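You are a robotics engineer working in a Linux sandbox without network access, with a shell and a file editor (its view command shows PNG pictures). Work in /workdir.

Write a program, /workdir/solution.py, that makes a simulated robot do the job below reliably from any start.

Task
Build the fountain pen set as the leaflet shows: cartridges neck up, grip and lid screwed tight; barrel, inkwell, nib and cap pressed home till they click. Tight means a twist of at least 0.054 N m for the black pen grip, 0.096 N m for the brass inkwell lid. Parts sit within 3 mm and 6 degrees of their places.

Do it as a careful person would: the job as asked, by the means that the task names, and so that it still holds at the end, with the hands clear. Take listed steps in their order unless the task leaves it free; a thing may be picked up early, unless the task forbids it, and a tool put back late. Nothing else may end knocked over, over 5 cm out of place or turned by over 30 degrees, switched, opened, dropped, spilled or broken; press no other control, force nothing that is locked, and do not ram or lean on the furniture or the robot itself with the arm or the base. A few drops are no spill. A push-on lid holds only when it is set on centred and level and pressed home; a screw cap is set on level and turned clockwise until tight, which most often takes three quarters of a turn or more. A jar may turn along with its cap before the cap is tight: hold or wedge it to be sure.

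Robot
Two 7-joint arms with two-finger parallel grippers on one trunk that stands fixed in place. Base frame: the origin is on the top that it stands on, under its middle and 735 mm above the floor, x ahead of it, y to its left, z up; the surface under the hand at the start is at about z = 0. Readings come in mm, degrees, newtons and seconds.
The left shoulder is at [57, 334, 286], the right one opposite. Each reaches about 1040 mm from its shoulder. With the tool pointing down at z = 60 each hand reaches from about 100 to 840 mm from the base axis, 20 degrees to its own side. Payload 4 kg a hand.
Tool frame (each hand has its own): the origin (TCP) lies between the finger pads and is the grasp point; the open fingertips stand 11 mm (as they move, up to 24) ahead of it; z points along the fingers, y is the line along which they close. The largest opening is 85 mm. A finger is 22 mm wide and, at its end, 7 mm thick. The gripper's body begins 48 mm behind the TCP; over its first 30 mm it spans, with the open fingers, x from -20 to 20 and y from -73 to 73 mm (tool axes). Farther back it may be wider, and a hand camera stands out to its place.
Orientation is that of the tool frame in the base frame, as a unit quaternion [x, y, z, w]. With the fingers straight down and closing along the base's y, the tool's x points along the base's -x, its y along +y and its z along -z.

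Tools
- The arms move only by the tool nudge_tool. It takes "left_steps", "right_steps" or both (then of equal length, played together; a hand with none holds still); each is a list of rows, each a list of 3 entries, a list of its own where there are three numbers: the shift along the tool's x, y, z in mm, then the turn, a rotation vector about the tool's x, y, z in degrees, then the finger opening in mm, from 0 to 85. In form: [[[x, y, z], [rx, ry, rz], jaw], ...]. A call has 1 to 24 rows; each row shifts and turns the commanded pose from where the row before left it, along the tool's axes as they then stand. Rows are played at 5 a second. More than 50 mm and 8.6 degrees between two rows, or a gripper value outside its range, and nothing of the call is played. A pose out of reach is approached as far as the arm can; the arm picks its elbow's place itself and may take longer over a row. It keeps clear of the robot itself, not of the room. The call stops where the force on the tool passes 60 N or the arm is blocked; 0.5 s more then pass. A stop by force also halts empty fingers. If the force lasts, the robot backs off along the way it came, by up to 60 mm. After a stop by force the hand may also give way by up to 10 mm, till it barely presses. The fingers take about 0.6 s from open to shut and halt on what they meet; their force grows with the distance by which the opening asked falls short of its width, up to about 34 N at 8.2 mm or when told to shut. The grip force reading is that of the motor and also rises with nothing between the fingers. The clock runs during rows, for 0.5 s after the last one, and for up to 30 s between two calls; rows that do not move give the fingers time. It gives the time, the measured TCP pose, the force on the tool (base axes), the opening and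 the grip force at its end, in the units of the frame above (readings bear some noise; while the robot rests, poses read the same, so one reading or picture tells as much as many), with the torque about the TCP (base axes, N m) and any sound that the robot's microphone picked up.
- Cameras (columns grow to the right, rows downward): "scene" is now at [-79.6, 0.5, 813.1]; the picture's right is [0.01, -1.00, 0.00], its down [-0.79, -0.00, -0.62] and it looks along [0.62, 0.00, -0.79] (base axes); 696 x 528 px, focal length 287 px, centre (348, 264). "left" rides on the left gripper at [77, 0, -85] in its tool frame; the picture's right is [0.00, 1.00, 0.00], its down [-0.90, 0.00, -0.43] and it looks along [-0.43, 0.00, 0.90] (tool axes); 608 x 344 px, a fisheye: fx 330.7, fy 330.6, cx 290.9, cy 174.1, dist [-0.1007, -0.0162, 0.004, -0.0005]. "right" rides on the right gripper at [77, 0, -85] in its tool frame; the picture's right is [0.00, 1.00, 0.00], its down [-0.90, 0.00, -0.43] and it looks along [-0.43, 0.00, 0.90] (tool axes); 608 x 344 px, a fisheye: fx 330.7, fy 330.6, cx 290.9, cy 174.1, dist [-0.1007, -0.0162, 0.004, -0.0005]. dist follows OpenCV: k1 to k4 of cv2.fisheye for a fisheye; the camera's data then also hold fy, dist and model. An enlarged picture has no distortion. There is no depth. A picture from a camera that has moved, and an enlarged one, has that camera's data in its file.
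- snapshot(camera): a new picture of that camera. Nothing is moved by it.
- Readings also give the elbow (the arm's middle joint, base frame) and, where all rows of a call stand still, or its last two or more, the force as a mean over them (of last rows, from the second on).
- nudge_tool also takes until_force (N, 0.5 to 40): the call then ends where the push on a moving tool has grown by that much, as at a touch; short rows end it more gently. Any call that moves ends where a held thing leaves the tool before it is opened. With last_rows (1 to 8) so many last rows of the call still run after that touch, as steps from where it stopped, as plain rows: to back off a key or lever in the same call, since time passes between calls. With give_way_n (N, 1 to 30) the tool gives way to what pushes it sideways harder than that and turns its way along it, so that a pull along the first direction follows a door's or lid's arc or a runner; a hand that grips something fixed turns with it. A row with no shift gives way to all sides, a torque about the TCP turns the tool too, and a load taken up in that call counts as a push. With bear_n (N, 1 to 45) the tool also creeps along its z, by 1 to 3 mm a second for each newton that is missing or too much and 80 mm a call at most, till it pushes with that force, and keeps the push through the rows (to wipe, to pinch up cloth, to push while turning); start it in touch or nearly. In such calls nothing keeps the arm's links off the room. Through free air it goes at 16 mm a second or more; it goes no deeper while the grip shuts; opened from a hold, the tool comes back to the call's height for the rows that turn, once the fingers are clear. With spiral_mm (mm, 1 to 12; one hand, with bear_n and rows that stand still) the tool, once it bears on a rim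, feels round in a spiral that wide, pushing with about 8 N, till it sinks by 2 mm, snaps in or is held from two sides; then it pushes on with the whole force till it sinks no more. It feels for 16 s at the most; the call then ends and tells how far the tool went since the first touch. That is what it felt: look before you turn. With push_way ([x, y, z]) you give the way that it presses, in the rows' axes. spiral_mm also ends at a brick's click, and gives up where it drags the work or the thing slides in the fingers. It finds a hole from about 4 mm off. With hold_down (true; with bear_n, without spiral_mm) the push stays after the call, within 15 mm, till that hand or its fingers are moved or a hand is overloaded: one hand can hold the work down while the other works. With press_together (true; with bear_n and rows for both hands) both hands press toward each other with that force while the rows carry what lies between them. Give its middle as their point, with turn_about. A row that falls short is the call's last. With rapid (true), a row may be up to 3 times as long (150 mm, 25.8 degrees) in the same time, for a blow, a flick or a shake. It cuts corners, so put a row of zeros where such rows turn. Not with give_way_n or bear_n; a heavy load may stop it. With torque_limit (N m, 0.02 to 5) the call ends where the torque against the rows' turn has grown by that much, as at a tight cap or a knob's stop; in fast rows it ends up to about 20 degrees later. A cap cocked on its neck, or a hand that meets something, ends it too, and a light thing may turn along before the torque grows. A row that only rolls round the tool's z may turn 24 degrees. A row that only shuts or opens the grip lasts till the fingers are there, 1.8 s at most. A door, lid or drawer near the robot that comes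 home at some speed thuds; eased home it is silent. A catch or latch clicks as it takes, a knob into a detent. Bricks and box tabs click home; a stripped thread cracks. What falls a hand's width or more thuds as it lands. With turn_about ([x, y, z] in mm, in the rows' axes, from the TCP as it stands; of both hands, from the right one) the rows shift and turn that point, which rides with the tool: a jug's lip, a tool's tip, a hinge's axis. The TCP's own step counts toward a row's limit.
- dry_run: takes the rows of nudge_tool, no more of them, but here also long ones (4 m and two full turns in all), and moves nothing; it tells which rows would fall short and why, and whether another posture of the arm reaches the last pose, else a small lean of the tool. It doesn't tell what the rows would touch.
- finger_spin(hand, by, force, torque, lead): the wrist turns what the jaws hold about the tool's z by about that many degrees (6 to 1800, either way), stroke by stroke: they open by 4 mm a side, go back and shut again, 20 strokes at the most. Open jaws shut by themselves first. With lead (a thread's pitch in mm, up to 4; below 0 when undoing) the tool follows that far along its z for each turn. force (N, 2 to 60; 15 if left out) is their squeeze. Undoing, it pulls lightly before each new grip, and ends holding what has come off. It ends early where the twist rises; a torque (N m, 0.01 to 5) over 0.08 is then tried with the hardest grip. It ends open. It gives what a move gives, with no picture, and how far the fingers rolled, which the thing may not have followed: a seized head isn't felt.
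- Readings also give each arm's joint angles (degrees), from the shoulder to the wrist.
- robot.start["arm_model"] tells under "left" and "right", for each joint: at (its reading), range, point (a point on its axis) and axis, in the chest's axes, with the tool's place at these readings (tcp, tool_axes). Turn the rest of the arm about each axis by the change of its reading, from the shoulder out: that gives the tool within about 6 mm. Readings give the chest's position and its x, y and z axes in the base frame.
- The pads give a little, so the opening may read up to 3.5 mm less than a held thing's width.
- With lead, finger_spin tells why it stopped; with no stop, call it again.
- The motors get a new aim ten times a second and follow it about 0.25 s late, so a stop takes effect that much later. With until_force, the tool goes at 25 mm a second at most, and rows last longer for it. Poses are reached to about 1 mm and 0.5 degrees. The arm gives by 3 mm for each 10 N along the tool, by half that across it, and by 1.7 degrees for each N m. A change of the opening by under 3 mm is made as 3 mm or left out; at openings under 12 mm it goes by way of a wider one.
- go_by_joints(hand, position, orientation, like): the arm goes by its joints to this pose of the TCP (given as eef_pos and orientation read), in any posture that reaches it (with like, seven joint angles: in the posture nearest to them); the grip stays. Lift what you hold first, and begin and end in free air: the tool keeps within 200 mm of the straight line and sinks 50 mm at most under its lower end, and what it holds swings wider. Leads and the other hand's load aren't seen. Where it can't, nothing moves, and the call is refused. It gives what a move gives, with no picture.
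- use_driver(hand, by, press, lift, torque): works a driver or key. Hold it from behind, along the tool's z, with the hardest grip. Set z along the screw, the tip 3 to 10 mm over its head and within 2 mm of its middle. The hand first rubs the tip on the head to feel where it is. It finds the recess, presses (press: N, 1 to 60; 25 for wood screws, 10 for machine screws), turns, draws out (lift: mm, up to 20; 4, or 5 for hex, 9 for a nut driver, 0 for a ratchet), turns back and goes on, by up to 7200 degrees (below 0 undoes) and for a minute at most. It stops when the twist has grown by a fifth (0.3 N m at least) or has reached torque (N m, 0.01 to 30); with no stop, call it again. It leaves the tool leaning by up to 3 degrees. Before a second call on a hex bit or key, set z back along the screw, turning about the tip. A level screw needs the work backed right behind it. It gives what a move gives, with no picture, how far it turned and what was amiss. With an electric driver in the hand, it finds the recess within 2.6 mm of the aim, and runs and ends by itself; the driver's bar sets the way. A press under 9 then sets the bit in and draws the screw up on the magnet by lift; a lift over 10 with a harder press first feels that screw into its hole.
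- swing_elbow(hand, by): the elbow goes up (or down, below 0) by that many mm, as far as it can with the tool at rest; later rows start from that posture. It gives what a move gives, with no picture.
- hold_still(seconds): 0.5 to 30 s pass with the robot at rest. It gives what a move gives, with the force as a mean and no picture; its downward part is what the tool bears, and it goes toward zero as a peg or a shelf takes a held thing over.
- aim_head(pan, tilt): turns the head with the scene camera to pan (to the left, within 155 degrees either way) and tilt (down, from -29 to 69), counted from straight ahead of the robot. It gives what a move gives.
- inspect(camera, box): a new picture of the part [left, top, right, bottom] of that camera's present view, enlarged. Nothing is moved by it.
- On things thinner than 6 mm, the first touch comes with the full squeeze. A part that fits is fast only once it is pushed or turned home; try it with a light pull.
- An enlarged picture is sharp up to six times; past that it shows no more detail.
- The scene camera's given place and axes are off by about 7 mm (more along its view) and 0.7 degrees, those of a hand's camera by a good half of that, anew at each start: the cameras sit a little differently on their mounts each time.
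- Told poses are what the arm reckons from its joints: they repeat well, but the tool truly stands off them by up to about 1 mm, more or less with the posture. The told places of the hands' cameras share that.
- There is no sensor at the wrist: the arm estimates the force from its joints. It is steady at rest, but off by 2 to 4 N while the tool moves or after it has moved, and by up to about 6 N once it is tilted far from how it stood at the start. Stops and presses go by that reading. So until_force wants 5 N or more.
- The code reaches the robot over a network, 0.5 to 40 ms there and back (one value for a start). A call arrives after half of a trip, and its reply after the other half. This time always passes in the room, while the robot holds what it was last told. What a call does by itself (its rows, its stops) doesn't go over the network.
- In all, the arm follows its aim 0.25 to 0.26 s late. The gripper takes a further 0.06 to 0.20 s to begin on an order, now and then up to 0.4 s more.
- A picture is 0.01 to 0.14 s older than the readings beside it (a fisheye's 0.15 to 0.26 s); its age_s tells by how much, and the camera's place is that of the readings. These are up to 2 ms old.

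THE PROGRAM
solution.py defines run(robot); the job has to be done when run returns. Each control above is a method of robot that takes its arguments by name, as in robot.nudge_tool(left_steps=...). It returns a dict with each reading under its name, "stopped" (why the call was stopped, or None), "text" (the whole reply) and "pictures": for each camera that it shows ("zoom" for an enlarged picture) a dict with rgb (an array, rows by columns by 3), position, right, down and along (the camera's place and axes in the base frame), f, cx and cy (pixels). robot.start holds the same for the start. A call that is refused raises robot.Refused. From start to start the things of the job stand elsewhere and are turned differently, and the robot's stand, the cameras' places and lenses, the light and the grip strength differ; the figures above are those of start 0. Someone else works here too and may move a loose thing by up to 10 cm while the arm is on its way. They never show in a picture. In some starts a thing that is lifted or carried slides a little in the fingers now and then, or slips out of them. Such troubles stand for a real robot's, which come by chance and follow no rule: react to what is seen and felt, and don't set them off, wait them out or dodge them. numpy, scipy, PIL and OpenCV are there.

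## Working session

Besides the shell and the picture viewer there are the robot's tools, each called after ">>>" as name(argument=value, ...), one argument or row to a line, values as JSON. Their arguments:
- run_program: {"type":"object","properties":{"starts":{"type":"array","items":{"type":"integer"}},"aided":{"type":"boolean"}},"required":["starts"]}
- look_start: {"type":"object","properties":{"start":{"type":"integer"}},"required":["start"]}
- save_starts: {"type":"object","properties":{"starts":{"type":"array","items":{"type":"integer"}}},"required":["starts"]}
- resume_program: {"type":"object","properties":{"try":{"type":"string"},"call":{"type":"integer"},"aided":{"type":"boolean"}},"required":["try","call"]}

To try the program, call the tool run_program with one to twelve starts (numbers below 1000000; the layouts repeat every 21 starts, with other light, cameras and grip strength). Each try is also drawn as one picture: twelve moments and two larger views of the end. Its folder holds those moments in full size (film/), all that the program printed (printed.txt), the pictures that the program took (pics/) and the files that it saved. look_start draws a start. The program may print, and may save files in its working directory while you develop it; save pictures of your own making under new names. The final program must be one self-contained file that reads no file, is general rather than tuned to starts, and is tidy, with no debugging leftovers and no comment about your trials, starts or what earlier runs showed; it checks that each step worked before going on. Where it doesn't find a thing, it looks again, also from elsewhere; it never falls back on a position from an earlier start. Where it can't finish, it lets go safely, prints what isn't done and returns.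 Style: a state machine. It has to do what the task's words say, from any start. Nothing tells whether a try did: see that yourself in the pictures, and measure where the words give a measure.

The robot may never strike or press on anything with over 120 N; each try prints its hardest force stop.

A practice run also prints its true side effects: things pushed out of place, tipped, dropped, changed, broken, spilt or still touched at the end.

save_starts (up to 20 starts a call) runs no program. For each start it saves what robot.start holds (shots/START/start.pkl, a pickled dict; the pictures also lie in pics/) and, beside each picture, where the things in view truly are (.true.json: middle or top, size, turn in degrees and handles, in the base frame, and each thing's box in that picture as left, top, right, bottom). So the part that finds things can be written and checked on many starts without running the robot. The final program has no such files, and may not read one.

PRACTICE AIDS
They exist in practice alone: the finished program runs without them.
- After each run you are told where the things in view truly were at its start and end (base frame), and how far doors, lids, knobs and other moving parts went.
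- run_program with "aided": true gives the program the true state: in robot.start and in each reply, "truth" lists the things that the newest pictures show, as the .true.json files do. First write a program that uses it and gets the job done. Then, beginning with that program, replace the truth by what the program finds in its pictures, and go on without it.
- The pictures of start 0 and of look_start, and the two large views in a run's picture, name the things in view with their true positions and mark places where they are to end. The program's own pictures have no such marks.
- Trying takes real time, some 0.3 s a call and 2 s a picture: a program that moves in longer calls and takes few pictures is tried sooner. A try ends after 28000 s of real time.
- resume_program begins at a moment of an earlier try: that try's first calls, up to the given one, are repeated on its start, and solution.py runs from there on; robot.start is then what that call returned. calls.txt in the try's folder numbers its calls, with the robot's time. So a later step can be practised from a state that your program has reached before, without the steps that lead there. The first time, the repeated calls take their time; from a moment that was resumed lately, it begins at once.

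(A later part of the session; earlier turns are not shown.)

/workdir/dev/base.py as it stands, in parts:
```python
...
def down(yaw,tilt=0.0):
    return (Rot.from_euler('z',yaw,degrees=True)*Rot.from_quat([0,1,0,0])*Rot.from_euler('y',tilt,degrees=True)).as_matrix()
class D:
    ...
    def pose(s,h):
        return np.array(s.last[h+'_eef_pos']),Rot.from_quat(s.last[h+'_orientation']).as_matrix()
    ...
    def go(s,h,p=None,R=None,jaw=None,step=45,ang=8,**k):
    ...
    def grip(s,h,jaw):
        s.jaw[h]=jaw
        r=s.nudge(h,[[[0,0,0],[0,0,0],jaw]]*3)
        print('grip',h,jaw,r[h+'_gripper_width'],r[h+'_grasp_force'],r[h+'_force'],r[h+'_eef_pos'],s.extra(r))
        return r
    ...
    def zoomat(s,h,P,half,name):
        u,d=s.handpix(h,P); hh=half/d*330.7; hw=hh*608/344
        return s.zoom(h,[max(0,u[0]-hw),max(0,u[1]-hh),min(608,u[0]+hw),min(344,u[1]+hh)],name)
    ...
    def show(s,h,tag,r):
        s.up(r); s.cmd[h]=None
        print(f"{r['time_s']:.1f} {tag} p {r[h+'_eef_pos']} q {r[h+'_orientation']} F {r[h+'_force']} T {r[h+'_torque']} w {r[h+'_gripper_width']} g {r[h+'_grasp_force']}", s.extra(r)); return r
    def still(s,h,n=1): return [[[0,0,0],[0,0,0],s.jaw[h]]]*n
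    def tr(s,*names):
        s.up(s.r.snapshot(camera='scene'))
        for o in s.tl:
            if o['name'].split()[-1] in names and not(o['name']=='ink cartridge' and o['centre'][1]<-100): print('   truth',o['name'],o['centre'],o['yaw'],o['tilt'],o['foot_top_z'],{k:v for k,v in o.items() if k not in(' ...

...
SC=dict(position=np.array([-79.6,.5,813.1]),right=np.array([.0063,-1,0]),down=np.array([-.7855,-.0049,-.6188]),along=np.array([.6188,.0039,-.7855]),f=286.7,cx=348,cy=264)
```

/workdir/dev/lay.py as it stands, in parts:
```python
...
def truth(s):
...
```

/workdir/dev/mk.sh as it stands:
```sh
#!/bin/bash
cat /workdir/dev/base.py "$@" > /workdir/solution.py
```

View /tmp/a.png

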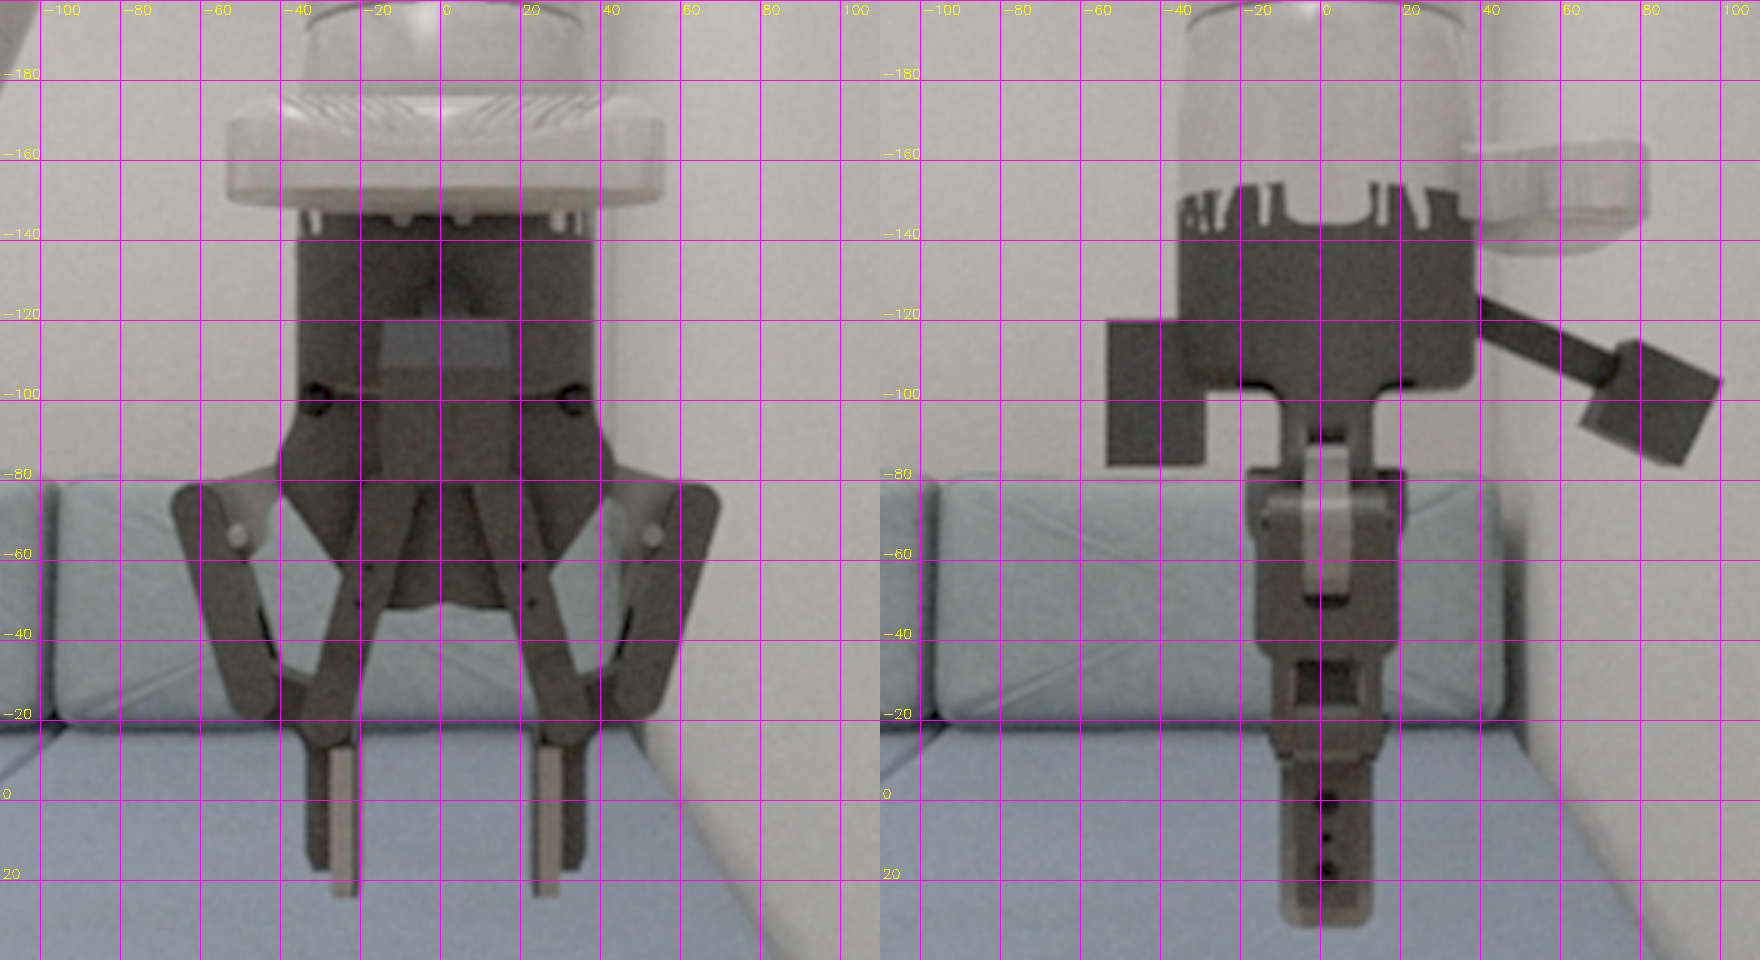

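```bash
cd /workdir
cat > dev/e14.py <<'E'
def run(robot):
    d=D(robot); d.sc=SC; d.jaw['left']=28; d.jaw['right']=0
    h='right'; P=np.array([246.3,246.5,0]); y0=-92.9; z=85
    for i in range(12):
        d.grip(h,41); d.go(h,P+[0,0,z],down(y0+55)); d.grip(h,0)
        r=robot.nudge_tool(right_steps=[[[0,0,0.05],[0,0,6.1],0]]*18,torque_limit=0.06); d.show(h,'stroke %d'%i,r); d.tr('lid','inkwell','stand'); z=d.truth['lid']['foot_top_z'][0]+27
        if r['stopped']: break
    for t in (0.12,0.12,0.16,0.2,0.3):
        d.grip(h,41); d.go(h,P+[0,0,z],down(y0+30)); d.grip(h,0)
        r=robot.nudge_tool(right_steps=[[[0,0,0],[0,0,2],0]]*24,torque_limit=t); d.show(h,'tight %s'%t,r); print(Rot.from_matrix(down(y0+30).T@d.pose(h)[1]).as_rotvec()*57.3); d.tr('lid','inkwell','stand')
    d.grip(h,50); d.go(h,P+[0,0,115],down(y0)); d.zoomat(h,P+[0,0,60],25,'l0'); d.go(h,P+[0,0,220])
E
dev/mk.sh dev/e14.py
```

```text
(no output)
```

>>> resume_program(
  try="015_start0",
  call=254,
  aided=true,
)

```text
start 0: the program ran to its end; ended at 457 s after 34 calls; force stops 0; side effects: none; picture: runs/017_start0/film.png
truly, at the start (base frame, mm): green marble stand middle [243.0, 188.0, 33.0], turned -93.0 degrees; ink cartridge middle [223.0, -162.0, 46.0], turned -91.0 degrees; ink cartridge middle [222.0, -207.0, 46.0], turned -91.0 degrees; ink cartridge middle [221.0, -252.0, 46.0], turned -91.0 degrees; six-sided pen barrel middle [368.0, 62.0, 44.0], turned -91.0 degrees; black pen grip middle [407.0, -123.0, 16.0], turned -137.0 degrees; gold pen nib middle [371.0, 172.0, 30.0], turned -91.0 degrees; peach pen cap middle [280.0, 328.0, 17.0], turned -146.0 degrees; blue inkwell middle [275.0, -131.0, 29.0], turned 139.0 degrees; brass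 inkwell lid middle [368.0, -333.0, 16.0], turned -166.0 degrees; pen set leaflet middle [578.0, -19.0, 133.0], turned -90.0 degrees; cream craft board middle [297.0, -6.0, 12.0], turned -91.0 degrees
truly, at the end (base frame, mm): green marble stand middle [244.0, 188.0, 33.0], turned -93.0 degrees; ink cartridge middle [222.0, -207.0, 46.0], turned -91.0 degrees; ink cartridge middle [221.0, -252.0, 46.0], turned -91.0 degrees; six-sided pen barrel middle [244.0, 188.0, 66.0], turned -93.0 degrees; peach pen cap middle [245.0, 188.0, 133.0], turned 135.0 degrees; blue inkwell middle [247.0, 246.0, 42.0], turned 177.0 degrees; brass inkwell lid middle [247.0, 246.0, 64.0], turned 39.0 degrees; cream craft board middle [297.0, -6.0, 12.0], turned -91.0 degrees; orange t-shirt middle [211.0, 587.0, 38.0], its own corners (two of the hem, then the upper outer ends) [[138.0, 587.0, 1.0], [210.0, 601.0, 1.0], [264.0, 494.0, 1.0], [162.0, 672.0, 1.0]], the middle of its top edge [290.0, 578.0, 7.0], 19% lying open; pen set leaflet middle [578.0, -19.0, 133.0], turned -90.0 degrees
amount asked; the commanded pose is now the measured one
[ 0.22  0.14 11.  ]
   truth green marble stand [244.0, 188.0, 33.0] -93.0 0 [9.0, 57.0] {}
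   truth blue inkwell [247.0, 246.0, 42.0] 177.0 0 [22.0, 62.0] {}
   truth brass inkwell lid [247.0, 246.0, 65.0] 169.0 0 [58.0, 71.0] {}
grip right 41 40.7 0.1 [-0.5, -1.2, -0.6] [245.6, 246.3, 84.8] 
grip right 0 32.3 33.8 [-1.4, -3.3, 0.2] [246.2, 246.2, 85.7] 
422.4 tight 0.12 p [246.1, 246.2, 85.7] q [0.541, 0.841, -0.003, -0.001] F [-0.4, -1.5, 0.5] T [0.2, 0.12, -0.06] w 32.3 g 33.8 stopped in row 3 (right hand): the torque grew by the amount asked; the commanded pose is now the measured one
[ 0.35 -0.08  2.61]
   truth green marble stand [244.0, 188.0, 33.0] -93.0 0 [9.0, 57.0] {}
   truth blue inkwell [247.0, 246.0, 42.0] 177.0 0 [22.0, 62.0] {}
   truth brass inkwell lid [247.0, 246.0, 65.0] 166.0 0 [58.0, 71.0] {}
grip right 41 41.1 0.1 [0.6, -1.3, 0.0] [246.1, 246.2, 85.7] 
grip right 0 32.3 33.6 [0.9, -0.2, 0.5] [245.9, 246.4, 85.6] 
431.7 tight 0.16 p [245.8, 246.2, 85.4] q [0.727, 0.687, 0.0, 0.0] F [-1.0, -0.4, 0.5] T [0.16, 0.09, 0.03] w 32.3 g 33.4 stopped in row 16 (right hand): the torque grew by the amount asked; the commanded pose is now the measured one
[ 0.    0.   30.34]
   truth green marble stand [244.0, 188.0, 33.0] -93.0 0 [9.0, 57.0] {}
   truth blue inkwell [247.0, 246.0, 42.0] 177.0 0 [22.0, 62.0] {}
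   truth brass inkwell lid [247.0, 246.0, 64.0] 136.0 0 [58.0, 71.0] {}
grip right 41 41.6 0.0 [0.4, -0.9, 0.4] [245.8, 246.2, 85.4] 
grip right 0 32.3 34.1 [-1.7, -3.0, 1.4] [246.1, 246.4, 85.2] 
441.1 tight 0.2 p [245.7, 246.4, 84.9] q [0.824, 0.566, -0.001, -0.001] F [-0.5, -2.8, 1.3] T [0.3, 0.34, -0.14] w 32.3 g 33.6 
[ 0.16  0.04 48.13]
   truth green marble stand [244.0, 188.0, 33.0] -93.0 0 [9.0, 57.0] {}
   truth blue inkwell [247.0, 246.0, 42.0] 177.0 0 [22.0, 62.0] {}
   truth brass inkwell lid [247.0, 246.0, 64.0] 88.0 0 [58.0, 71.0] {}
grip right 41 41.6 0.2 [1.1, -2.3, 0.5] [246.2, 246.5, 84.9] 
grip right 0 31.7 33.7 [-0.8, -2.4, 0.5] [246.2, 246.3, 85.5] 
452.4 tight 0.3 p [245.6, 246.3, 85.2] q [0.824, 0.567, 0.0, -0.001] F [-2.0, -2.6, 0.2] T [0.24, 0.16, -0.08] w 31.7 g 33.8 
[ 0.06  0.1  48.04]
   truth green marble stand [244.0, 188.0, 33.0] -93.0 0 [9.0, 57.0] {}
   truth blue inkwell [247.0, 246.0, 42.0] 177.0 0 [22.0, 62.0] {}
   truth brass inkwell lid [247.0, 246.0, 64.0] 39.0 0 [57.0, 70.0] {}
grip right 50 49.5 0.2 [0.6, -1.2, 0.8] [246.5, 246.2, 84.9]
```

```bash
cd /workdir && grep -v "^grip" runs/017_start0/printed.txt | cut -c1-260; tail -1 runs/017_start0/calls.txt
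```

```text
411.3 stroke 0 p [246.2, 246.2, 84.9] q [0.432, 0.902, -0.003, 0.0] F [1.2, -1.0, -0.6] T [0.13, 0.36, -0.15] w 32.3 g 33.9 stopped in row 3 (right hand): the torque grew by the amount asked; the commanded pose is now the measured one
   truth green marble stand [244.0, 188.0, 33.0] -93.0 0 [9.0, 57.0] {}
   truth blue inkwell [247.0, 246.0, 42.0] 177.0 0 [22.0, 62.0] {}
   truth brass inkwell lid [247.0, 246.0, 65.0] -180.0 0 [58.0, 71.0] {}
417.6 tight 0.12 p [245.6, 246.3, 84.8] q [0.601, 0.799, -0.001, -0.002] F [-1.9, -1.0, -0.7] T [0.12, 0.06, 0.07] w 31.7 g 33.2 stopped in row 7 (right hand): the torque grew by the amount asked; the commanded pose is now the measured one
[ 0.22  0.14 11.  ]
   truth green marble stand [244.0, 188.0, 33.0] -93.0 0 [9.0, 57.0] {}
   truth blue inkwell [247.0, 246.0, 42.0] 177.0 0 [22.0, 62.0] {}
   truth brass inkwell lid [247.0, 246.0, 65.0] 169.0 0 [58.0, 71.0] {}
422.4 tight 0.12 p [246.1, 246.2, 85.7] q [0.541, 0.841, -0.003, -0.001] F [-0.4, -1.5, 0.5] T [0.2, 0.12, -0.06] w 32.3 g 33.8 stopped in row 3 (right hand): the torque grew by the amount asked; the commanded pose is now the measured one
[ 0.35 -0.08  2.61]
   truth green marble stand [244.0, 188.0, 33.0] -93.0 0 [9.0, 57.0] {}
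   truth blue inkwell [247.0, 246.0, 42.0] 177.0 0 [22.0, 62.0] {}
   truth brass inkwell lid [247.0, 246.0, 65.0] 166.0 0 [58.0, 71.0] {}
431.7 tight 0.16 p [245.8, 246.2, 85.4] q [0.727, 0.687, 0.0, 0.0] F [-1.0, -0.4, 0.5] T [0.16, 0.09, 0.03] w 32.3 g 33.4 stopped in row 16 (right hand): the torque grew by the amount asked; the commanded pose is now the measured one
[ 0.    0.   30.34]
   truth green marble stand [244.0, 188.0, 33.0] -93.0 0 [9.0, 57.0] {}
   truth blue inkwell [247.0, 246.0, 42.0] 177.0 0 [22.0, 62.0] {}
   truth brass inkwell lid [247.0, 246.0, 64.0] 136.0 0 [58.0, 71.0] {}
441.1 tight 0.2 p [245.7, 246.4, 84.9] q [0.824, 0.566, -0.001, -0.001] F [-0.5, -2.8, 1.3] T [0.3, 0.34, -0.14] w 32.3 g 33.6 
[ 0.16  0.04 48.13]
   truth green marble stand [244.0, 188.0, 33.0] -93.0 0 [9.0, 57.0] {}
   truth blue inkwell [247.0, 246.0, 42.0] 177.0 0 [22.0, 62.0] {}
   truth brass inkwell lid [247.0, 246.0, 64.0] 88.0 0 [58.0, 71.0] {}
452.4 tight 0.3 p [245.6, 246.3, 85.2] q [0.824, 0.567, 0.0, -0.001] F [-2.0, -2.6, 0.2] T [0.24, 0.16, -0.08] w 31.7 g 33.8 
[ 0.06  0.1  48.04]
   truth green marble stand [244.0, 188.0, 33.0] -93.0 0 [9.0, 57.0] {}
   truth blue inkwell [247.0, 246.0, 42.0] 177.0 0 [22.0, 62.0] {}
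   truth brass inkwell lid [247.0, 246.0, 64.0] 39.0 0 [57.0, 70.0] {}
288 457.0 s nudge_tool
```

```bash
cd /workdir
cat > dev/e15.py <<'E'
def run(robot):
    d=D(robot); d.sc=SC; d.jaw['left']=28; d.jaw['right']=41
    h='right'; P=np.array([246.3,246.5,0]); y0=-92.9; z=85; tight=0
    d.grip(h,41)
    for i in range(16):
        d.go(h,P+[0,0,z],down(y0+55)); q=d.last['right_joint angles'][6]
        r=robot.finger_spin(hand=h,by=110,force=15,torque=0.14,lead=2); d.show(h,'spin %d q7 %.0f -> %.0f'%(i,q,r['right_joint angles'][6]),r); d.tr('lid','inkwell'); z=d.truth['lid']['foot_top_z'][0]+27
        if r['stopped']: tight+=1
        if tight==2: break
    for t in (0.18,0.22,0.3,0.4):
        d.go(h,P+[0,0,z],down(y0+30)); q=d.last['right_joint angles'][6]
        r=robot.finger_spin(hand=h,by=30,force=15,torque=t,lead=2); d.show(h,'tight %s q7 %.0f -> %.0f'%(t,q,r['right_joint angles'][6]),r); d.tr('lid','inkwell','stand','cap')
    d.grip(h,50); d.go(h,P+[0,0,115],down(y0)); d.zoomat(h,P+[0,0,60],25,'l0'); d.go(h,P+[0,0,220])
E
dev/mk.sh dev/e15.py
```

```text
(no output)
```

>>> resume_program(
  try="015_start0",
  call=254,
  aided=true,
)

```text
start 0: the program ran to its end; ended at 540 s after 38 calls; force stops 0; side effects: none; picture: runs/018_start0/film.png
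truly, at the start (base frame, mm): green marble stand middle [243.0, 188.0, 33.0], turned -93.0 degrees; ink cartridge middle [223.0, -162.0, 46.0], turned -91.0 degrees; ink cartridge middle [222.0, -207.0, 46.0], turned -91.0 degrees; ink cartridge middle [221.0, -252.0, 46.0], turned -91.0 degrees; six-sided pen barrel middle [368.0, 62.0, 44.0], turned -91.0 degrees; black pen grip middle [407.0, -123.0, 16.0], turned -137.0 degrees; gold pen nib middle [371.0, 172.0, 30.0], turned -91.0 degrees; peach pen cap middle [280.0, 328.0, 17.0], turned -146.0 degrees; blue inkwell middle [275.0, -131.0, 29.0], turned 139.0 degrees; brass inkwell lid middle [368.0, -333.0, 16.0], turned -166.0 degrees; pen set leaflet middle [578.0, -19.0, 133.0], turned -90.0 degrees; cream craft board middle [297.0, -6.0, 12.0], turned -91.0 degrees
truly, at the end (base frame, mm): green marble stand middle [244.0, 188.0, 33.0], turned -93.0 degrees; ink cartridge middle [222.0, -207.0, 46.0], turned -91.0 degrees; ink cartridge middle [221.0, -252.0, 46.0], turned -91.0 degrees; six-sided pen barrel middle [244.0, 188.0, 66.0], turned -93.0 degrees; peach pen cap middle [245.0, 189.0, 133.0], turned 135.0 degrees; blue inkwell middle [247.0, 246.0, 42.0], turned 178.0 degrees; brass inkwell lid middle [247.0, 246.0, 61.0], turned -166.0 degrees; cream craft board middle [297.0, -6.0, 12.0], turned -91.0 degrees; orange t-shirt middle [211.0, 587.0, 38.0], its own corners (two of the hem, then the upper outer ends) [[138.0, 587.0, 1.0], [210.0, 601.0, 1.0], [264.0, 494.0, 1.0], [162.0, 672.0, 1.0]], the middle of its top edge [290.0, 578.0, 7.0], 19% lying open; pen set leaflet middle [578.0, -19.0, 133.0], turned -90.0 degrees
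0] {}
489.2 spin 6 q7 104 -> 86 p [245.8, 247.0, 81.8] q [0.468, 0.884, 0.001, 0.002] F [-0.4, -1.3, -0.8] T [0.1, 0.04, -0.07] w 48.4 g 0.1 fingers rolled: 41.0 | strokes: 2 | stopped: the twist at the wrist rose to the torque asked for
   truth blue inkwell [247.0, 246.0, 42.0] 177.0 0 [22.0, 62.0] {}
   truth brass inkwell lid [247.0, 246.0, 61.0] -158.0 0 [54.0, 67.0] {}
500.4 tight 0.18 q7 79 -> 70 p [246.1, 246.3, 81.0] q [0.591, 0.806, -0.002, 0.0] F [0.0, -0.8, 0.8] T [0.14, 0.05, -0.03] w 31.7 g 33.7 fingers rolled: 1.0 | strokes: 2 | stopped: it has come off its thread and is still held
   truth green marble stand [244.0, 188.0, 33.0] -93.0 0 [9.0, 57.0] {}
   truth peach pen cap [245.0, 189.0, 133.0] 135.0 1 [106.0, 161.0] {}
   truth blue inkwell [247.0, 246.0, 42.0] 178.0 0 [22.0, 62.0] {}
   truth brass inkwell lid [247.0, 246.0, 61.0] -164.0 0 [54.0, 67.0] {}
511.3 tight 0.22 q7 79 -> 68 p [246.1, 246.4, 80.9] q [0.602, 0.798, -0.002, 0.0] F [-0.4, -0.6, -0.5] T [-0.02, 0.06, 0.0] w 31.7 g 34.0 fingers rolled: 1.0 | strokes: 2 | stopped: it has come off its thread and is still held
   truth green marble stand [244.0, 188.0, 33.0] -93.0 0 [9.0, 57.0] {}
   truth peach pen cap [245.0, 189.0, 133.0] 135.0 1 [106.0, 161.0] {}
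   truth blue inkwell [247.0, 246.0, 42.0] 178.0 0 [22.0, 62.0] {}
   truth brass inkwell lid [247.0, 246.0, 61.0] -164.0 0 [54.0, 67.0] {}
522.4 tight 0.3 q7 79 -> 68 p [245.9, 246.9, 81.0] q [0.606, 0.795, -0.002, 0.0] F [0.5, -1.7, -0.6] T [0.12, 0.16, -0.02] w 31.7 g 33.9 heard: pop | fingers rolled: 1.0 | strokes: 2 | stopped: it has come off its thread and is still held
   truth green marble stand [244.0, 188.0, 33.0] -93.0 0 [9.0, 57.0] {}
   truth peach pen cap [245.0, 189.0, 133.0] 135.0 1 [106.0, 161.0] {}
   truth blue inkwell [247.0, 246.0, 42.0] 178.0 0 [22.0, 62.0] {}
   truth brass inkwell lid [247.0, 246.0, 61.0] -165.0 0 [54.0, 67.0] {}
535.4 tight 0.4 q7 79 -> 59 p [246.0, 246.9, 80.6] q [0.666, 0.746, -0.001, 0.003] F [1.3, -0.7, -1.1] T [0.13, 0.29, -0.03] w 48.4 g 0.1 fingers rolled: 12.0 | strokes: 2 | stopped: the twist at the wrist rose to the torque asked for
   truth green marble stand [244.0, 188.0, 33.0] -93.0 0 [9.0, 57.0] {}
   truth peach pen cap [245.0, 189.0, 133.0] 135.0 1 [106.0, 161.0] {}
   truth blue inkwell [247.0, 246.0, 42.0] 178.0 0 [22.0, 62.0] {}
   truth brass inkwell lid [247.0, 246.0, 61.0] -166.0 0 [54.0, 67.0] {}
grip right 50 48.4 0.0 [1.3, -0.7, -1.1] [246.0, 246.9, 80.6]
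```

```bash
cd /workdir && grep -v "^grip" runs/018_start0/printed.txt | cut -c1-290; tail -1 runs/018_start0/calls.txt
```

```text
416.3 spin 0 q7 92 -> -6 p [245.1, 246.8, 84.0] q [0.961, 0.275, 0.002, 0.002] F [0.8, -1.7, 1.1] T [0.22, 0.12, -0.04] w 48.4 g 0.1 fingers rolled: 110.0 | strokes: 2
   truth blue inkwell [247.0, 246.0, 42.0] 177.0 0 [22.0, 62.0] {}
   truth brass inkwell lid [247.0, 246.0, 64.0] 84.0 0 [58.0, 71.0] {}
427.4 spin 1 q7 99 -> -4 p [244.0, 245.8, 85.4] q [0.96, 0.279, -0.002, -0.002] F [0.0, -1.3, 1.5] T [0.17, 0.02, -0.02] w 47.5 g 0.0 fingers rolled: 110.0 | strokes: 2
   truth blue inkwell [247.0, 246.0, 42.0] 177.0 0 [22.0, 62.0] {}
   truth brass inkwell lid [247.0, 246.0, 63.0] -26.0 0 [57.0, 70.0] {}
436.9 spin 2 q7 102 -> -4 p [244.8, 246.4, 83.6] q [0.961, 0.276, 0.0, -0.001] F [-0.3, -0.6, -0.1] T [0.17, 0.02, -0.13] w 32.3 g 33.7 heard: pop | fingers rolled: 110.0 | strokes: 2 | stopped: it has come off its thread and is still held
   truth blue inkwell [247.0, 246.0, 42.0] 176.0 0 [22.0, 62.0] {}
   truth brass inkwell lid [247.0, 246.0, 63.0] -137.0 0 [56.0, 69.0] {}
448.1 spin 3 q7 102 -> -4 p [245.2, 246.9, 84.0] q [0.962, 0.274, -0.002, 0.001] F [-0.6, -1.6, -0.4] T [0.2, 0.08, -0.02] w 48.0 g 0.1 fingers rolled: 110.0 | strokes: 2
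   truth blue inkwell [247.0, 246.0, 42.0] 177.0 0 [22.0, 62.0] {}
   truth brass inkwell lid [247.0, 246.0, 62.0] 117.0 0 [56.0, 69.0] {}
459.4 spin 4 q7 103 -> -3 p [244.7, 246.5, 81.8] q [0.96, 0.279, 0.0, 0.001] F [0.1, 0.0, -1.3] T [0.14, 0.02, -0.19] w 48.0 g 0.0 fingers rolled: 110.0 | strokes: 2
   truth blue inkwell [247.0, 246.0, 42.0] 177.0 0 [22.0, 62.0] {}
   truth brass inkwell lid [247.0, 246.0, 62.0] 6.0 0 [55.0, 68.0] {}
471.6 spin 5 q7 103 -> -3 p [245.9, 247.1, 81.4] q [0.961, 0.276, 0.002, 0.0] F [1.0, -0.6, -0.5] T [0.05, 0.19, -0.01] w 48.4 g 0.0 fingers rolled: 110.0 | strokes: 2
   truth blue inkwell [247.0, 246.0, 42.0] 177.0 0 [22.0, 62.0] {}
   truth brass inkwell lid [247.0, 246.0, 61.0] -104.0 0 [54.0, 67.0] {}
489.2 spin 6 q7 104 -> 86 p [245.8, 247.0, 81.8] q [0.468, 0.884, 0.001, 0.002] F [-0.4, -1.3, -0.8] T [0.1, 0.04, -0.07] w 48.4 g 0.1 fingers rolled: 41.0 | strokes: 2 | stopped: the twist at the wrist rose to the torque asked for
   truth blue inkwell [247.0, 246.0, 42.0] 177.0 0 [22.0, 62.0] {}
   truth brass inkwell lid [247.0, 246.0, 61.0] -158.0 0 [54.0, 67.0] {}
500.4 tight 0.18 q7 79 -> 70 p [246.1, 246.3, 81.0] q [0.591, 0.806, -0.002, 0.0] F [0.0, -0.8, 0.8] T [0.14, 0.05, -0.03] w 31.7 g 33.7 fingers rolled: 1.0 | strokes: 2 | stopped: it has come off its thread and is still held
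   truth green marble stand [244.0, 188.0, 33.0] -93.0 0 [9.0, 57.0] {}
   truth peach pen cap [245.0, 189.0, 133.0] 135.0 1 [106.0, 161.0] {}
   truth blue inkwell [247.0, 246.0, 42.0] 178.0 0 [22.0, 62.0] {}
   truth brass inkwell lid [247.0, 246.0, 61.0] -164.0 0 [54.0, 67.0] {}
511.3 tight 0.22 q7 79 -> 68 p [246.1, 246.4, 80.9] q [0.602, 0.798, -0.002, 0.0] F [-0.4, -0.6, -0.5] T [-0.02, 0.06, 0.0] w 31.7 g 34.0 fingers rolled: 1.0 | strokes: 2 | stopped: it has come off its thread and is still held
   truth green marble stand [244.0, 188.0, 33.0] -93.0 0 [9.0, 57.0] {}
   truth peach pen cap [245.0, 189.0, 133.0] 135.0 1 [106.0, 161.0] {}
   truth blue inkwell [247.0, 246.0, 42.0] 178.0 0 [22.0, 62.0] {}
   truth brass inkwell lid [247.0, 246.0, 61.0] -164.0 0 [54.0, 67.0] {}
522.4 tight 0.3 q7 79 -> 68 p [245.9, 246.9, 81.0] q [0.606, 0.795, -0.002, 0.0] F [0.5, -1.7, -0.6] T [0.12, 0.16, -0.02] w 31.7 g 33.9 heard: pop | fingers rolled: 1.0 | strokes: 2 | stopped: it has come off its thread and is still held
   truth green marble stand [244.0, 188.0, 33.0] -93.0 0 [9.0, 57.0] {}
   truth peach pen cap [245.0, 189.0, 133.0] 135.0 1 [106.0, 161.0] {}
   truth blue inkwell [247.0, 246.0, 42.0] 178.0 0 [22.0, 62.0] {}
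   truth brass inkwell lid [247.0, 246.0, 61.0] -165.0 0 [54.0, 67.0] {}
535.4 tight 0.4 q7 79 -> 59 p [246.0, 246.9, 80.6] q [0.666, 0.746, -0.001, 0.003] F [1.3, -0.7, -1.1] T [0.13, 0.29, -0.03] w 48.4 g 0.1 fingers rolled: 12.0 | strokes: 2 | stopped: the twist at the wrist rose to the torque asked for
   truth green marble stand [244.0, 188.0, 33.0] -93.0 0 [9.0, 57.0] {}
   truth peach pen cap [245.0, 189.0, 133.0] 135.0 1 [106.0, 161.0] {}
   truth blue inkwell [247.0, 246.0, 42.0] 178.0 0 [22.0, 62.0] {}
   truth brass inkwell lid [247.0, 246.0, 61.0] -166.0 0 [54.0, 67.0] {}
292 540.3 s nudge_tool
```

```bash
cd /workdir
cat > dev/e16.py <<'E'
def run(robot):
    d=D(robot); d.sc=SC; d.jaw['left']=28; d.jaw['right']=41
    h='right'; P=np.array([246.3,246.5,0]); y0=-92.9; z=85; tight=0
    d.grip(h,41)
    for i in range(16):
        d.go(h,P+[0,0,z],down(y0+55)); q=d.last['right_joint angles'][6]
        r=robot.finger_spin(hand=h,by=110,force=15,torque=0.14); d.show(h,'spin %d q7 %.0f -> %.0f'%(i,q,r['right_joint angles'][6]),r); d.tr('lid','inkwell'); z=d.truth['lid']['foot_top_z'][0]+27
        if r['stopped']: tight+=1
        if tight==3: break
    d.go(h,P+[0,0,z],down(y0+35)); d.grip(h,0)
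    for i in range(8):
        r=robot.nudge_tool(right_steps=[[[0,0,-1.5],[0,0,0],0]]+d.still(h,3)); d.show(h,'pull',r); d.tr('inkwell')
        if 'heard' in r['text']: break
    for i in range(10):
        r=robot.nudge_tool(right_steps=[[[0,0,1.5],[0,0,0],0]]+d.still(h,3)); d.show(h,'push',r); d.tr('inkwell')
        if 'heard' in r['text']: break
E
dev/mk.sh dev/e16.py
```

```text
(no output)
```

>>> resume_program(
  try="015_start0",
  call=254,
  aided=true,
)

```text
start 0: the program ran to its end; ended at 539 s after 66 calls; force stops 0; side effects: set well lid is still touched; picture: runs/019_start0/film.png
truly, at the start (base frame, mm): green marble stand middle [243.0, 188.0, 33.0], turned -93.0 degrees; ink cartridge middle [223.0, -162.0, 46.0], turned -91.0 degrees; ink cartridge middle [222.0, -207.0, 46.0], turned -91.0 degrees; ink cartridge middle [221.0, -252.0, 46.0], turned -91.0 degrees; six-sided pen barrel middle [368.0, 62.0, 44.0], turned -91.0 degrees; black pen grip middle [407.0, -123.0, 16.0], turned -137.0 degrees; gold pen nib middle [371.0, 172.0, 30.0], turned -91.0 degrees; peach pen cap middle [280.0, 328.0, 17.0], turned -146.0 degrees; blue inkwell middle [275.0, -131.0, 29.0], turned 139.0 degrees; brass inkwell lid middle [368.0, -333.0, 16.0], turned -166.0 degrees; pen set leaflet middle [578.0, -19.0, 133.0], turned -90.0 degrees; cream craft board middle [297.0, -6.0, 12.0], turned -91.0 degrees
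truly, at the end (base frame, mm): green marble stand middle [244.0, 190.0, 33.0], turned -93.0 degrees; ink cartridge middle [222.0, -207.0, 46.0], turned -91.0 degrees; ink cartridge middle [221.0, -252.0, 46.0], turned -91.0 degrees; six-sided pen barrel middle [244.0, 190.0, 66.0], turned -93.0 degrees; peach pen cap middle [245.0, 190.0, 133.0], turned 135.0 degrees; blue inkwell middle [247.0, 248.0, 42.0], turned 178.0 degrees; brass inkwell lid middle [247.0, 248.0, 61.0], turned -165.0 degrees; cream craft board middle [297.0, -7.0, 12.0], turned -91.0 degrees; orange t-shirt middle [211.0, 587.0, 38.0], its own corners (two of the hem, then the upper outer ends) [[138.0, 587.0, 1.0], [210.0, 601.0, 1.0], [264.0, 494.0, 1.0], [162.0, 672.0, 1.0]], the middle of its top edge [290.0, 578.0, 7.0], 19% lying open; pen set leaflet middle [578.0, -19.0, 133.0], turned -90.0 degrees
ue inkwell [247.0, 247.0, 46.0] 178.0 2 [26.0, 67.0] {}
523.4 pull p [246.5, 246.9, 87.3] q [0.484, 0.875, 0.001, 0.0] F [0.9, -0.7, -8.0] T [0.06, 0.0, -0.12] w 32.3 g 34.1 
   truth blue inkwell [247.0, 248.0, 48.0] 178.0 2 [27.0, 69.0] {}
524.7 pull p [246.4, 246.8, 89.1] q [0.484, 0.875, 0.002, 0.0] F [0.5, -0.6, -8.4] T [0.1, -0.03, -0.06] w 32.3 g 34.4 
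   truth blue inkwell [247.0, 247.0, 50.0] 178.0 3 [29.0, 71.0] {}
526.0 pull p [247.0, 246.3, 90.0] q [0.484, 0.875, 0.001, 0.0] F [1.1, -1.8, -9.2] T [0.07, 0.04, -0.08] w 32.3 g 33.0 
   truth blue inkwell [247.0, 247.0, 51.0] 178.0 3 [29.0, 72.0] {}
527.4 push p [246.6, 246.5, 89.5] q [0.484, 0.875, 0.001, 0.0] F [0.5, 0.0, -7.8] T [0.02, 0.03, -0.1] w 32.3 g 33.7 
   truth blue inkwell [247.0, 247.0, 50.0] 178.0 3 [29.0, 71.0] {}
528.7 push p [246.5, 247.0, 88.5] q [0.485, 0.875, 0.001, -0.001] F [0.4, 1.0, -7.0] T [0.1, 0.07, -0.11] w 32.3 g 33.5 
   truth blue inkwell [247.0, 248.0, 49.0] 178.0 3 [28.0, 70.0] {}
530.0 push p [246.3, 247.3, 87.0] q [0.484, 0.875, 0.001, -0.002] F [1.3, 2.1, -6.3] T [0.11, 0.21, -0.02] w 32.3 g 33.6 
   truth blue inkwell [247.0, 248.0, 48.0] 178.0 2 [27.0, 68.0] {}
531.4 push p [246.1, 247.7, 85.8] q [0.484, 0.875, 0.0, -0.002] F [1.3, 2.0, -5.9] T [0.08, 0.28, -0.02] w 32.3 g 33.6 
   truth blue inkwell [247.0, 248.0, 47.0] 178.0 2 [26.0, 67.0] {}
532.7 push p [246.2, 247.9, 85.2] q [0.485, 0.875, 0.0, -0.002] F [1.2, 2.9, -5.1] T [0.03, 0.26, -0.04] w 32.3 g 34.1 
   truth blue inkwell [247.0, 248.0, 46.0] 178.0 1 [25.0, 66.0] {}
534.0 push p [246.6, 248.4, 83.1] q [0.485, 0.875, 0.0, -0.003] F [1.1, 4.3, -5.3] T [-0.15, 0.25, -0.08] w 32.3 g 34.0 
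   truth blue inkwell [247.0, 248.0, 44.0] 178.0 1 [24.0, 64.0] {}
535.3 push p [246.7, 247.9, 82.0] q [0.484, 0.875, -0.001, -0.002] F [1.2, 4.6, -4.7] T [-0.26, 0.16, 0.08] w 32.3 g 33.9 
   truth blue inkwell [247.0, 248.0, 43.0] 178.0 0 [23.0, 63.0] {}
536.7 push p [246.7, 247.9, 81.5] q [0.485, 0.875, -0.001, -0.004] F [-0.1, 3.6, -2.8] T [-0.24, 0.17, 0.09] w 32.3 g 33.3 
   truth blue inkwell [247.0, 248.0, 42.0] 178.0 0 [22.0, 62.0] {}
538.0 push p [246.7, 247.9, 81.5] q [0.484, 0.875, -0.001, -0.004] F [-0.6, 3.2, 2.2] T [-0.24, 0.17, 0.1] w 32.3 g 33.9 
   truth blue inkwell [247.0, 248.0, 42.0] 178.0 0 [22.0, 62.0] {}
539.3 push p [246.7, 247.8, 81.4] q [0.484, 0.875, -0.001, -0.004] F [-0.8, 2.6, 3.7] T [-0.23, 0.17, 0.12] w 32.3 g 34.1 
   truth blue inkwell [247.0, 248.0, 42.0] 178.0 0 [22.0, 62.0] {}
```

```bash
cd /workdir && grep -v "^grip" runs/019_start0/printed.txt | sed -E 's/ q \[[^]]*\]//; s/ T \[[^]]*\]//' | cut -c1-230; tail -1 runs/019_start0/calls.txt
```

```text
416.6 spin 0 q7 92 -> -5 p [245.0, 246.4, 85.1] F [0.1, -1.9, 0.4] w 48.4 g 0.1 fingers rolled: 110.0 | strokes: 2
   truth blue inkwell [247.0, 246.0, 42.0] 177.0 0 [22.0, 62.0] {}
   truth brass inkwell lid [247.0, 246.0, 64.0] 84.0 0 [58.0, 71.0] {}
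427.7 spin 1 q7 98 -> -4 p [245.9, 246.7, 85.5] F [-0.4, -1.4, -0.5] w 47.5 g 0.0 fingers rolled: 110.0 | strokes: 2
   truth blue inkwell [247.0, 246.0, 42.0] 177.0 0 [22.0, 62.0] {}
   truth brass inkwell lid [247.0, 246.0, 63.0] -27.0 0 [57.0, 70.0] {}
439.0 spin 2 q7 101 -> -3 p [245.8, 246.8, 83.4] F [-0.9, -0.4, 0.6] w 48.4 g 0.0 fingers rolled: 110.0 | strokes: 2
   truth blue inkwell [247.0, 246.0, 42.0] 177.0 0 [22.0, 62.0] {}
   truth brass inkwell lid [247.0, 246.0, 63.0] -137.0 0 [56.0, 69.0] {}
442.4 go right [246.3 246.5  83. ] err [-0.7  0.5  1.9] [ 0.07 -0.15 -0.13] F [0.6, -2.0, 1.3] w 41.6 g 0.0 
450.2 spin 3 q7 102 -> -4 p [246.3, 247.2, 84.1] F [-0.1, -1.8, -0.5] w 48.4 g 0.0 fingers rolled: 110.0 | strokes: 2
   truth blue inkwell [247.0, 246.0, 42.0] 177.0 0 [22.0, 62.0] {}
   truth brass inkwell lid [247.0, 246.0, 62.0] 113.0 0 [56.0, 69.0] {}
461.1 spin 4 q7 103 -> -3 p [246.5, 247.2, 82.4] F [0.9, -2.6, -0.4] w 47.5 g 0.1 fingers rolled: 110.0 | strokes: 2
   truth blue inkwell [247.0, 246.0, 42.0] 177.0 0 [22.0, 62.0] {}
   truth brass inkwell lid [247.0, 246.0, 62.0] 3.0 0 [55.0, 68.0] {}
472.1 spin 5 q7 103 -> -3 p [246.1, 246.6, 82.9] F [-1.5, -0.6, 1.4] w 48.4 g 0.0 fingers rolled: 110.0 | strokes: 2
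   truth blue inkwell [247.0, 246.0, 42.0] 177.0 0 [22.0, 62.0] {}
   truth brass inkwell lid [247.0, 246.0, 61.0] -108.0 0 [55.0, 68.0] {}
489.2 spin 6 q7 103 -> 92 p [245.7, 247.3, 81.6] F [-0.2, -1.3, -0.6] w 48.4 g 0.1 fingers rolled: 42.0 | strokes: 2 | stopped: the twist at the wrist rose to the torque asked for
   truth blue inkwell [247.0, 246.0, 42.0] 177.0 0 [22.0, 62.0] {}
   truth brass inkwell lid [247.0, 246.0, 61.0] -159.0 0 [54.0, 67.0] {}
501.9 spin 7 q7 103 -> 101 p [246.5, 246.4, 81.3] F [1.5, 0.0, -0.4] w 47.5 g 0.1 fingers rolled: 2.0 | strokes: 2 | stopped: the twist at the wrist rose to the torque asked for
   truth blue inkwell [247.0, 246.0, 42.0] 177.0 0 [22.0, 62.0] {}
   truth brass inkwell lid [247.0, 246.0, 61.0] -163.0 0 [54.0, 67.0] {}
512.8 spin 8 q7 103 -> 100 p [246.6, 246.3, 81.0] F [-0.5, 0.7, 0.0] w 31.7 g 34.0 fingers rolled: 1.0 | strokes: 2 | stopped: it has come off its thread and is still held
   truth blue inkwell [247.0, 246.0, 42.0] 178.0 0 [22.0, 62.0] {}
   truth brass inkwell lid [247.0, 246.0, 61.0] -164.0 0 [54.0, 67.0] {}
516.8 pull p [246.6, 246.1, 81.2] F [1.7, -0.4, -2.6] w 32.3 g 33.5 
   truth blue inkwell [247.0, 246.0, 42.0] 178.0 0 [22.0, 62.0] {}
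518.1 pull p [246.5, 246.0, 81.6] F [1.9, -0.6, -7.3] w 32.3 g 34.1 
   truth blue inkwell [247.0, 246.0, 42.0] 178.0 0 [22.0, 63.0] {}
519.4 pull p [246.5, 246.7, 82.9] F [2.0, -2.6, -8.4] w 32.3 g 34.2 
   truth blue inkwell [247.0, 247.0, 44.0] 178.0 1 [24.0, 64.0] {}
520.7 pull p [246.4, 246.3, 84.3] F [2.0, -2.4, -8.6] w 32.3 g 33.5 
   truth blue inkwell [247.0, 247.0, 45.0] 178.0 1 [25.0, 66.0] {}
522.1 pull p [246.3, 246.1, 85.5] F [1.5, -2.4, -9.1] w 32.3 g 34.3 
   truth blue inkwell [247.0, 247.0, 46.0] 178.0 2 [26.0, 67.0] {}
523.4 pull p [246.5, 246.9, 87.3] F [0.9, -0.7, -8.0] w 32.3 g 34.1 
   truth blue inkwell [247.0, 248.0, 48.0] 178.0 2 [27.0, 69.0] {}
524.7 pull p [246.4, 246.8, 89.1] F [0.5, -0.6, -8.4] w 32.3 g 34.4 
   truth blue inkwell [247.0, 247.0, 50.0] 178.0 3 [29.0, 71.0] {}
526.0 pull p [247.0, 246.3, 90.0] F [1.1, -1.8, -9.2] w 32.3 g 33.0 
   truth blue inkwell [247.0, 247.0, 51.0] 178.0 3 [29.0, 72.0] {}
527.4 push p [246.6, 246.5, 89.5] F [0.5, 0.0, -7.8] w 32.3 g 33.7 
   truth blue inkwell [247.0, 247.0, 50.0] 178.0 3 [29.0, 71.0] {}
528.7 push p [246.5, 247.0, 88.5] F [0.4, 1.0, -7.0] w 32.3 g 33.5 
   truth blue inkwell [247.0, 248.0, 49.0] 178.0 3 [28.0, 70.0] {}
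530.0 push p [246.3, 247.3, 87.0] F [1.3, 2.1, -6.3] w 32.3 g 33.6 
   truth blue inkwell [247.0, 248.0, 48.0] 178.0 2 [27.0, 68.0] {}
531.4 push p [246.1, 247.7, 85.8] F [1.3, 2.0, -5.9] w 32.3 g 33.6 
   truth blue inkwell [247.0, 248.0, 47.0] 178.0 2 [26.0, 67.0] {}
532.7 push p [246.2, 247.9, 85.2] F [1.2, 2.9, -5.1] w 32.3 g 34.1 
   truth blue inkwell [247.0, 248.0, 46.0] 178.0 1 [25.0, 66.0] {}
534.0 push p [246.6, 248.4, 83.1] F [1.1, 4.3, -5.3] w 32.3 g 34.0 
   truth blue inkwell [247.0, 248.0, 44.0] 178.0 1 [24.0, 64.0] {}
535.3 push p [246.7, 247.9, 82.0] F [1.2, 4.6, -4.7] w 32.3 g 33.9 
   truth blue inkwell [247.0, 248.0, 43.0] 178.0 0 [23.0, 63.0] {}
536.7 push p [246.7, 247.9, 81.5] F [-0.1, 3.6, -2.8] w 32.3 g 33.3 
   truth blue inkwell [247.0, 248.0, 42.0] 178.0 0 [22.0, 62.0] {}
538.0 push p [246.7, 247.9, 81.5] F [-0.6, 3.2, 2.2] w 32.3 g 33.9 
   truth blue inkwell [247.0, 248.0, 42.0] 178.0 0 [22.0, 62.0] {}
539.3 push p [246.7, 247.8, 81.4] F [-0.8, 2.6, 3.7] w 32.3 g 34.1 
   truth blue inkwell [247.0, 248.0, 42.0] 178.0 0 [22.0, 62.0] {}
320 539.3 s snapshot
```

```bash
cd /workdir
cat > dev/e17.py <<'E'
def run(robot):
    d=D(robot); d.sc=SC; d.jaw['left']=28; d.jaw['right']=45
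    h='right'; c=np.array([368,-333,0.])
    d.go(h,c+[0,0,120],down(-90)); d.go(h,c+[0,0,70])
    for by,kw in((60,{}),(60,dict(lead=2)),(60,dict(lead=0)),(60,dict(torque=0.14)),(6,dict(torque=0.07)),(20,dict(torque=0.07)),(20,dict(force=60,torque=0.14,lead=1)),(-60,{})):
        d.grip(h,45); d.go(h,c+[0,0,35],down(-90)); t=d.last['time_s']
        r=robot.finger_spin(hand=h,by=by,**kw); d.show(h,'spin %s %s dt %.1f'%(by,kw,r['time_s']-t),r); d.tr('lid')
    d.grip(h,45); d.go(h,c+[0,0,100],down(-90))
    print('rest',[robot.hold_still(seconds=0.5)['right_torque'][2] for i in range(10)])
    for a in (8,8,2,-8):
        print('turn',a,[robot.nudge_tool(right_steps=[[[0,0,0],[0,0,a],45]])['right_torque'][2] for i in range(10)])
E
dev/mk.sh dev/e17.py
```

```text
(no output)
```

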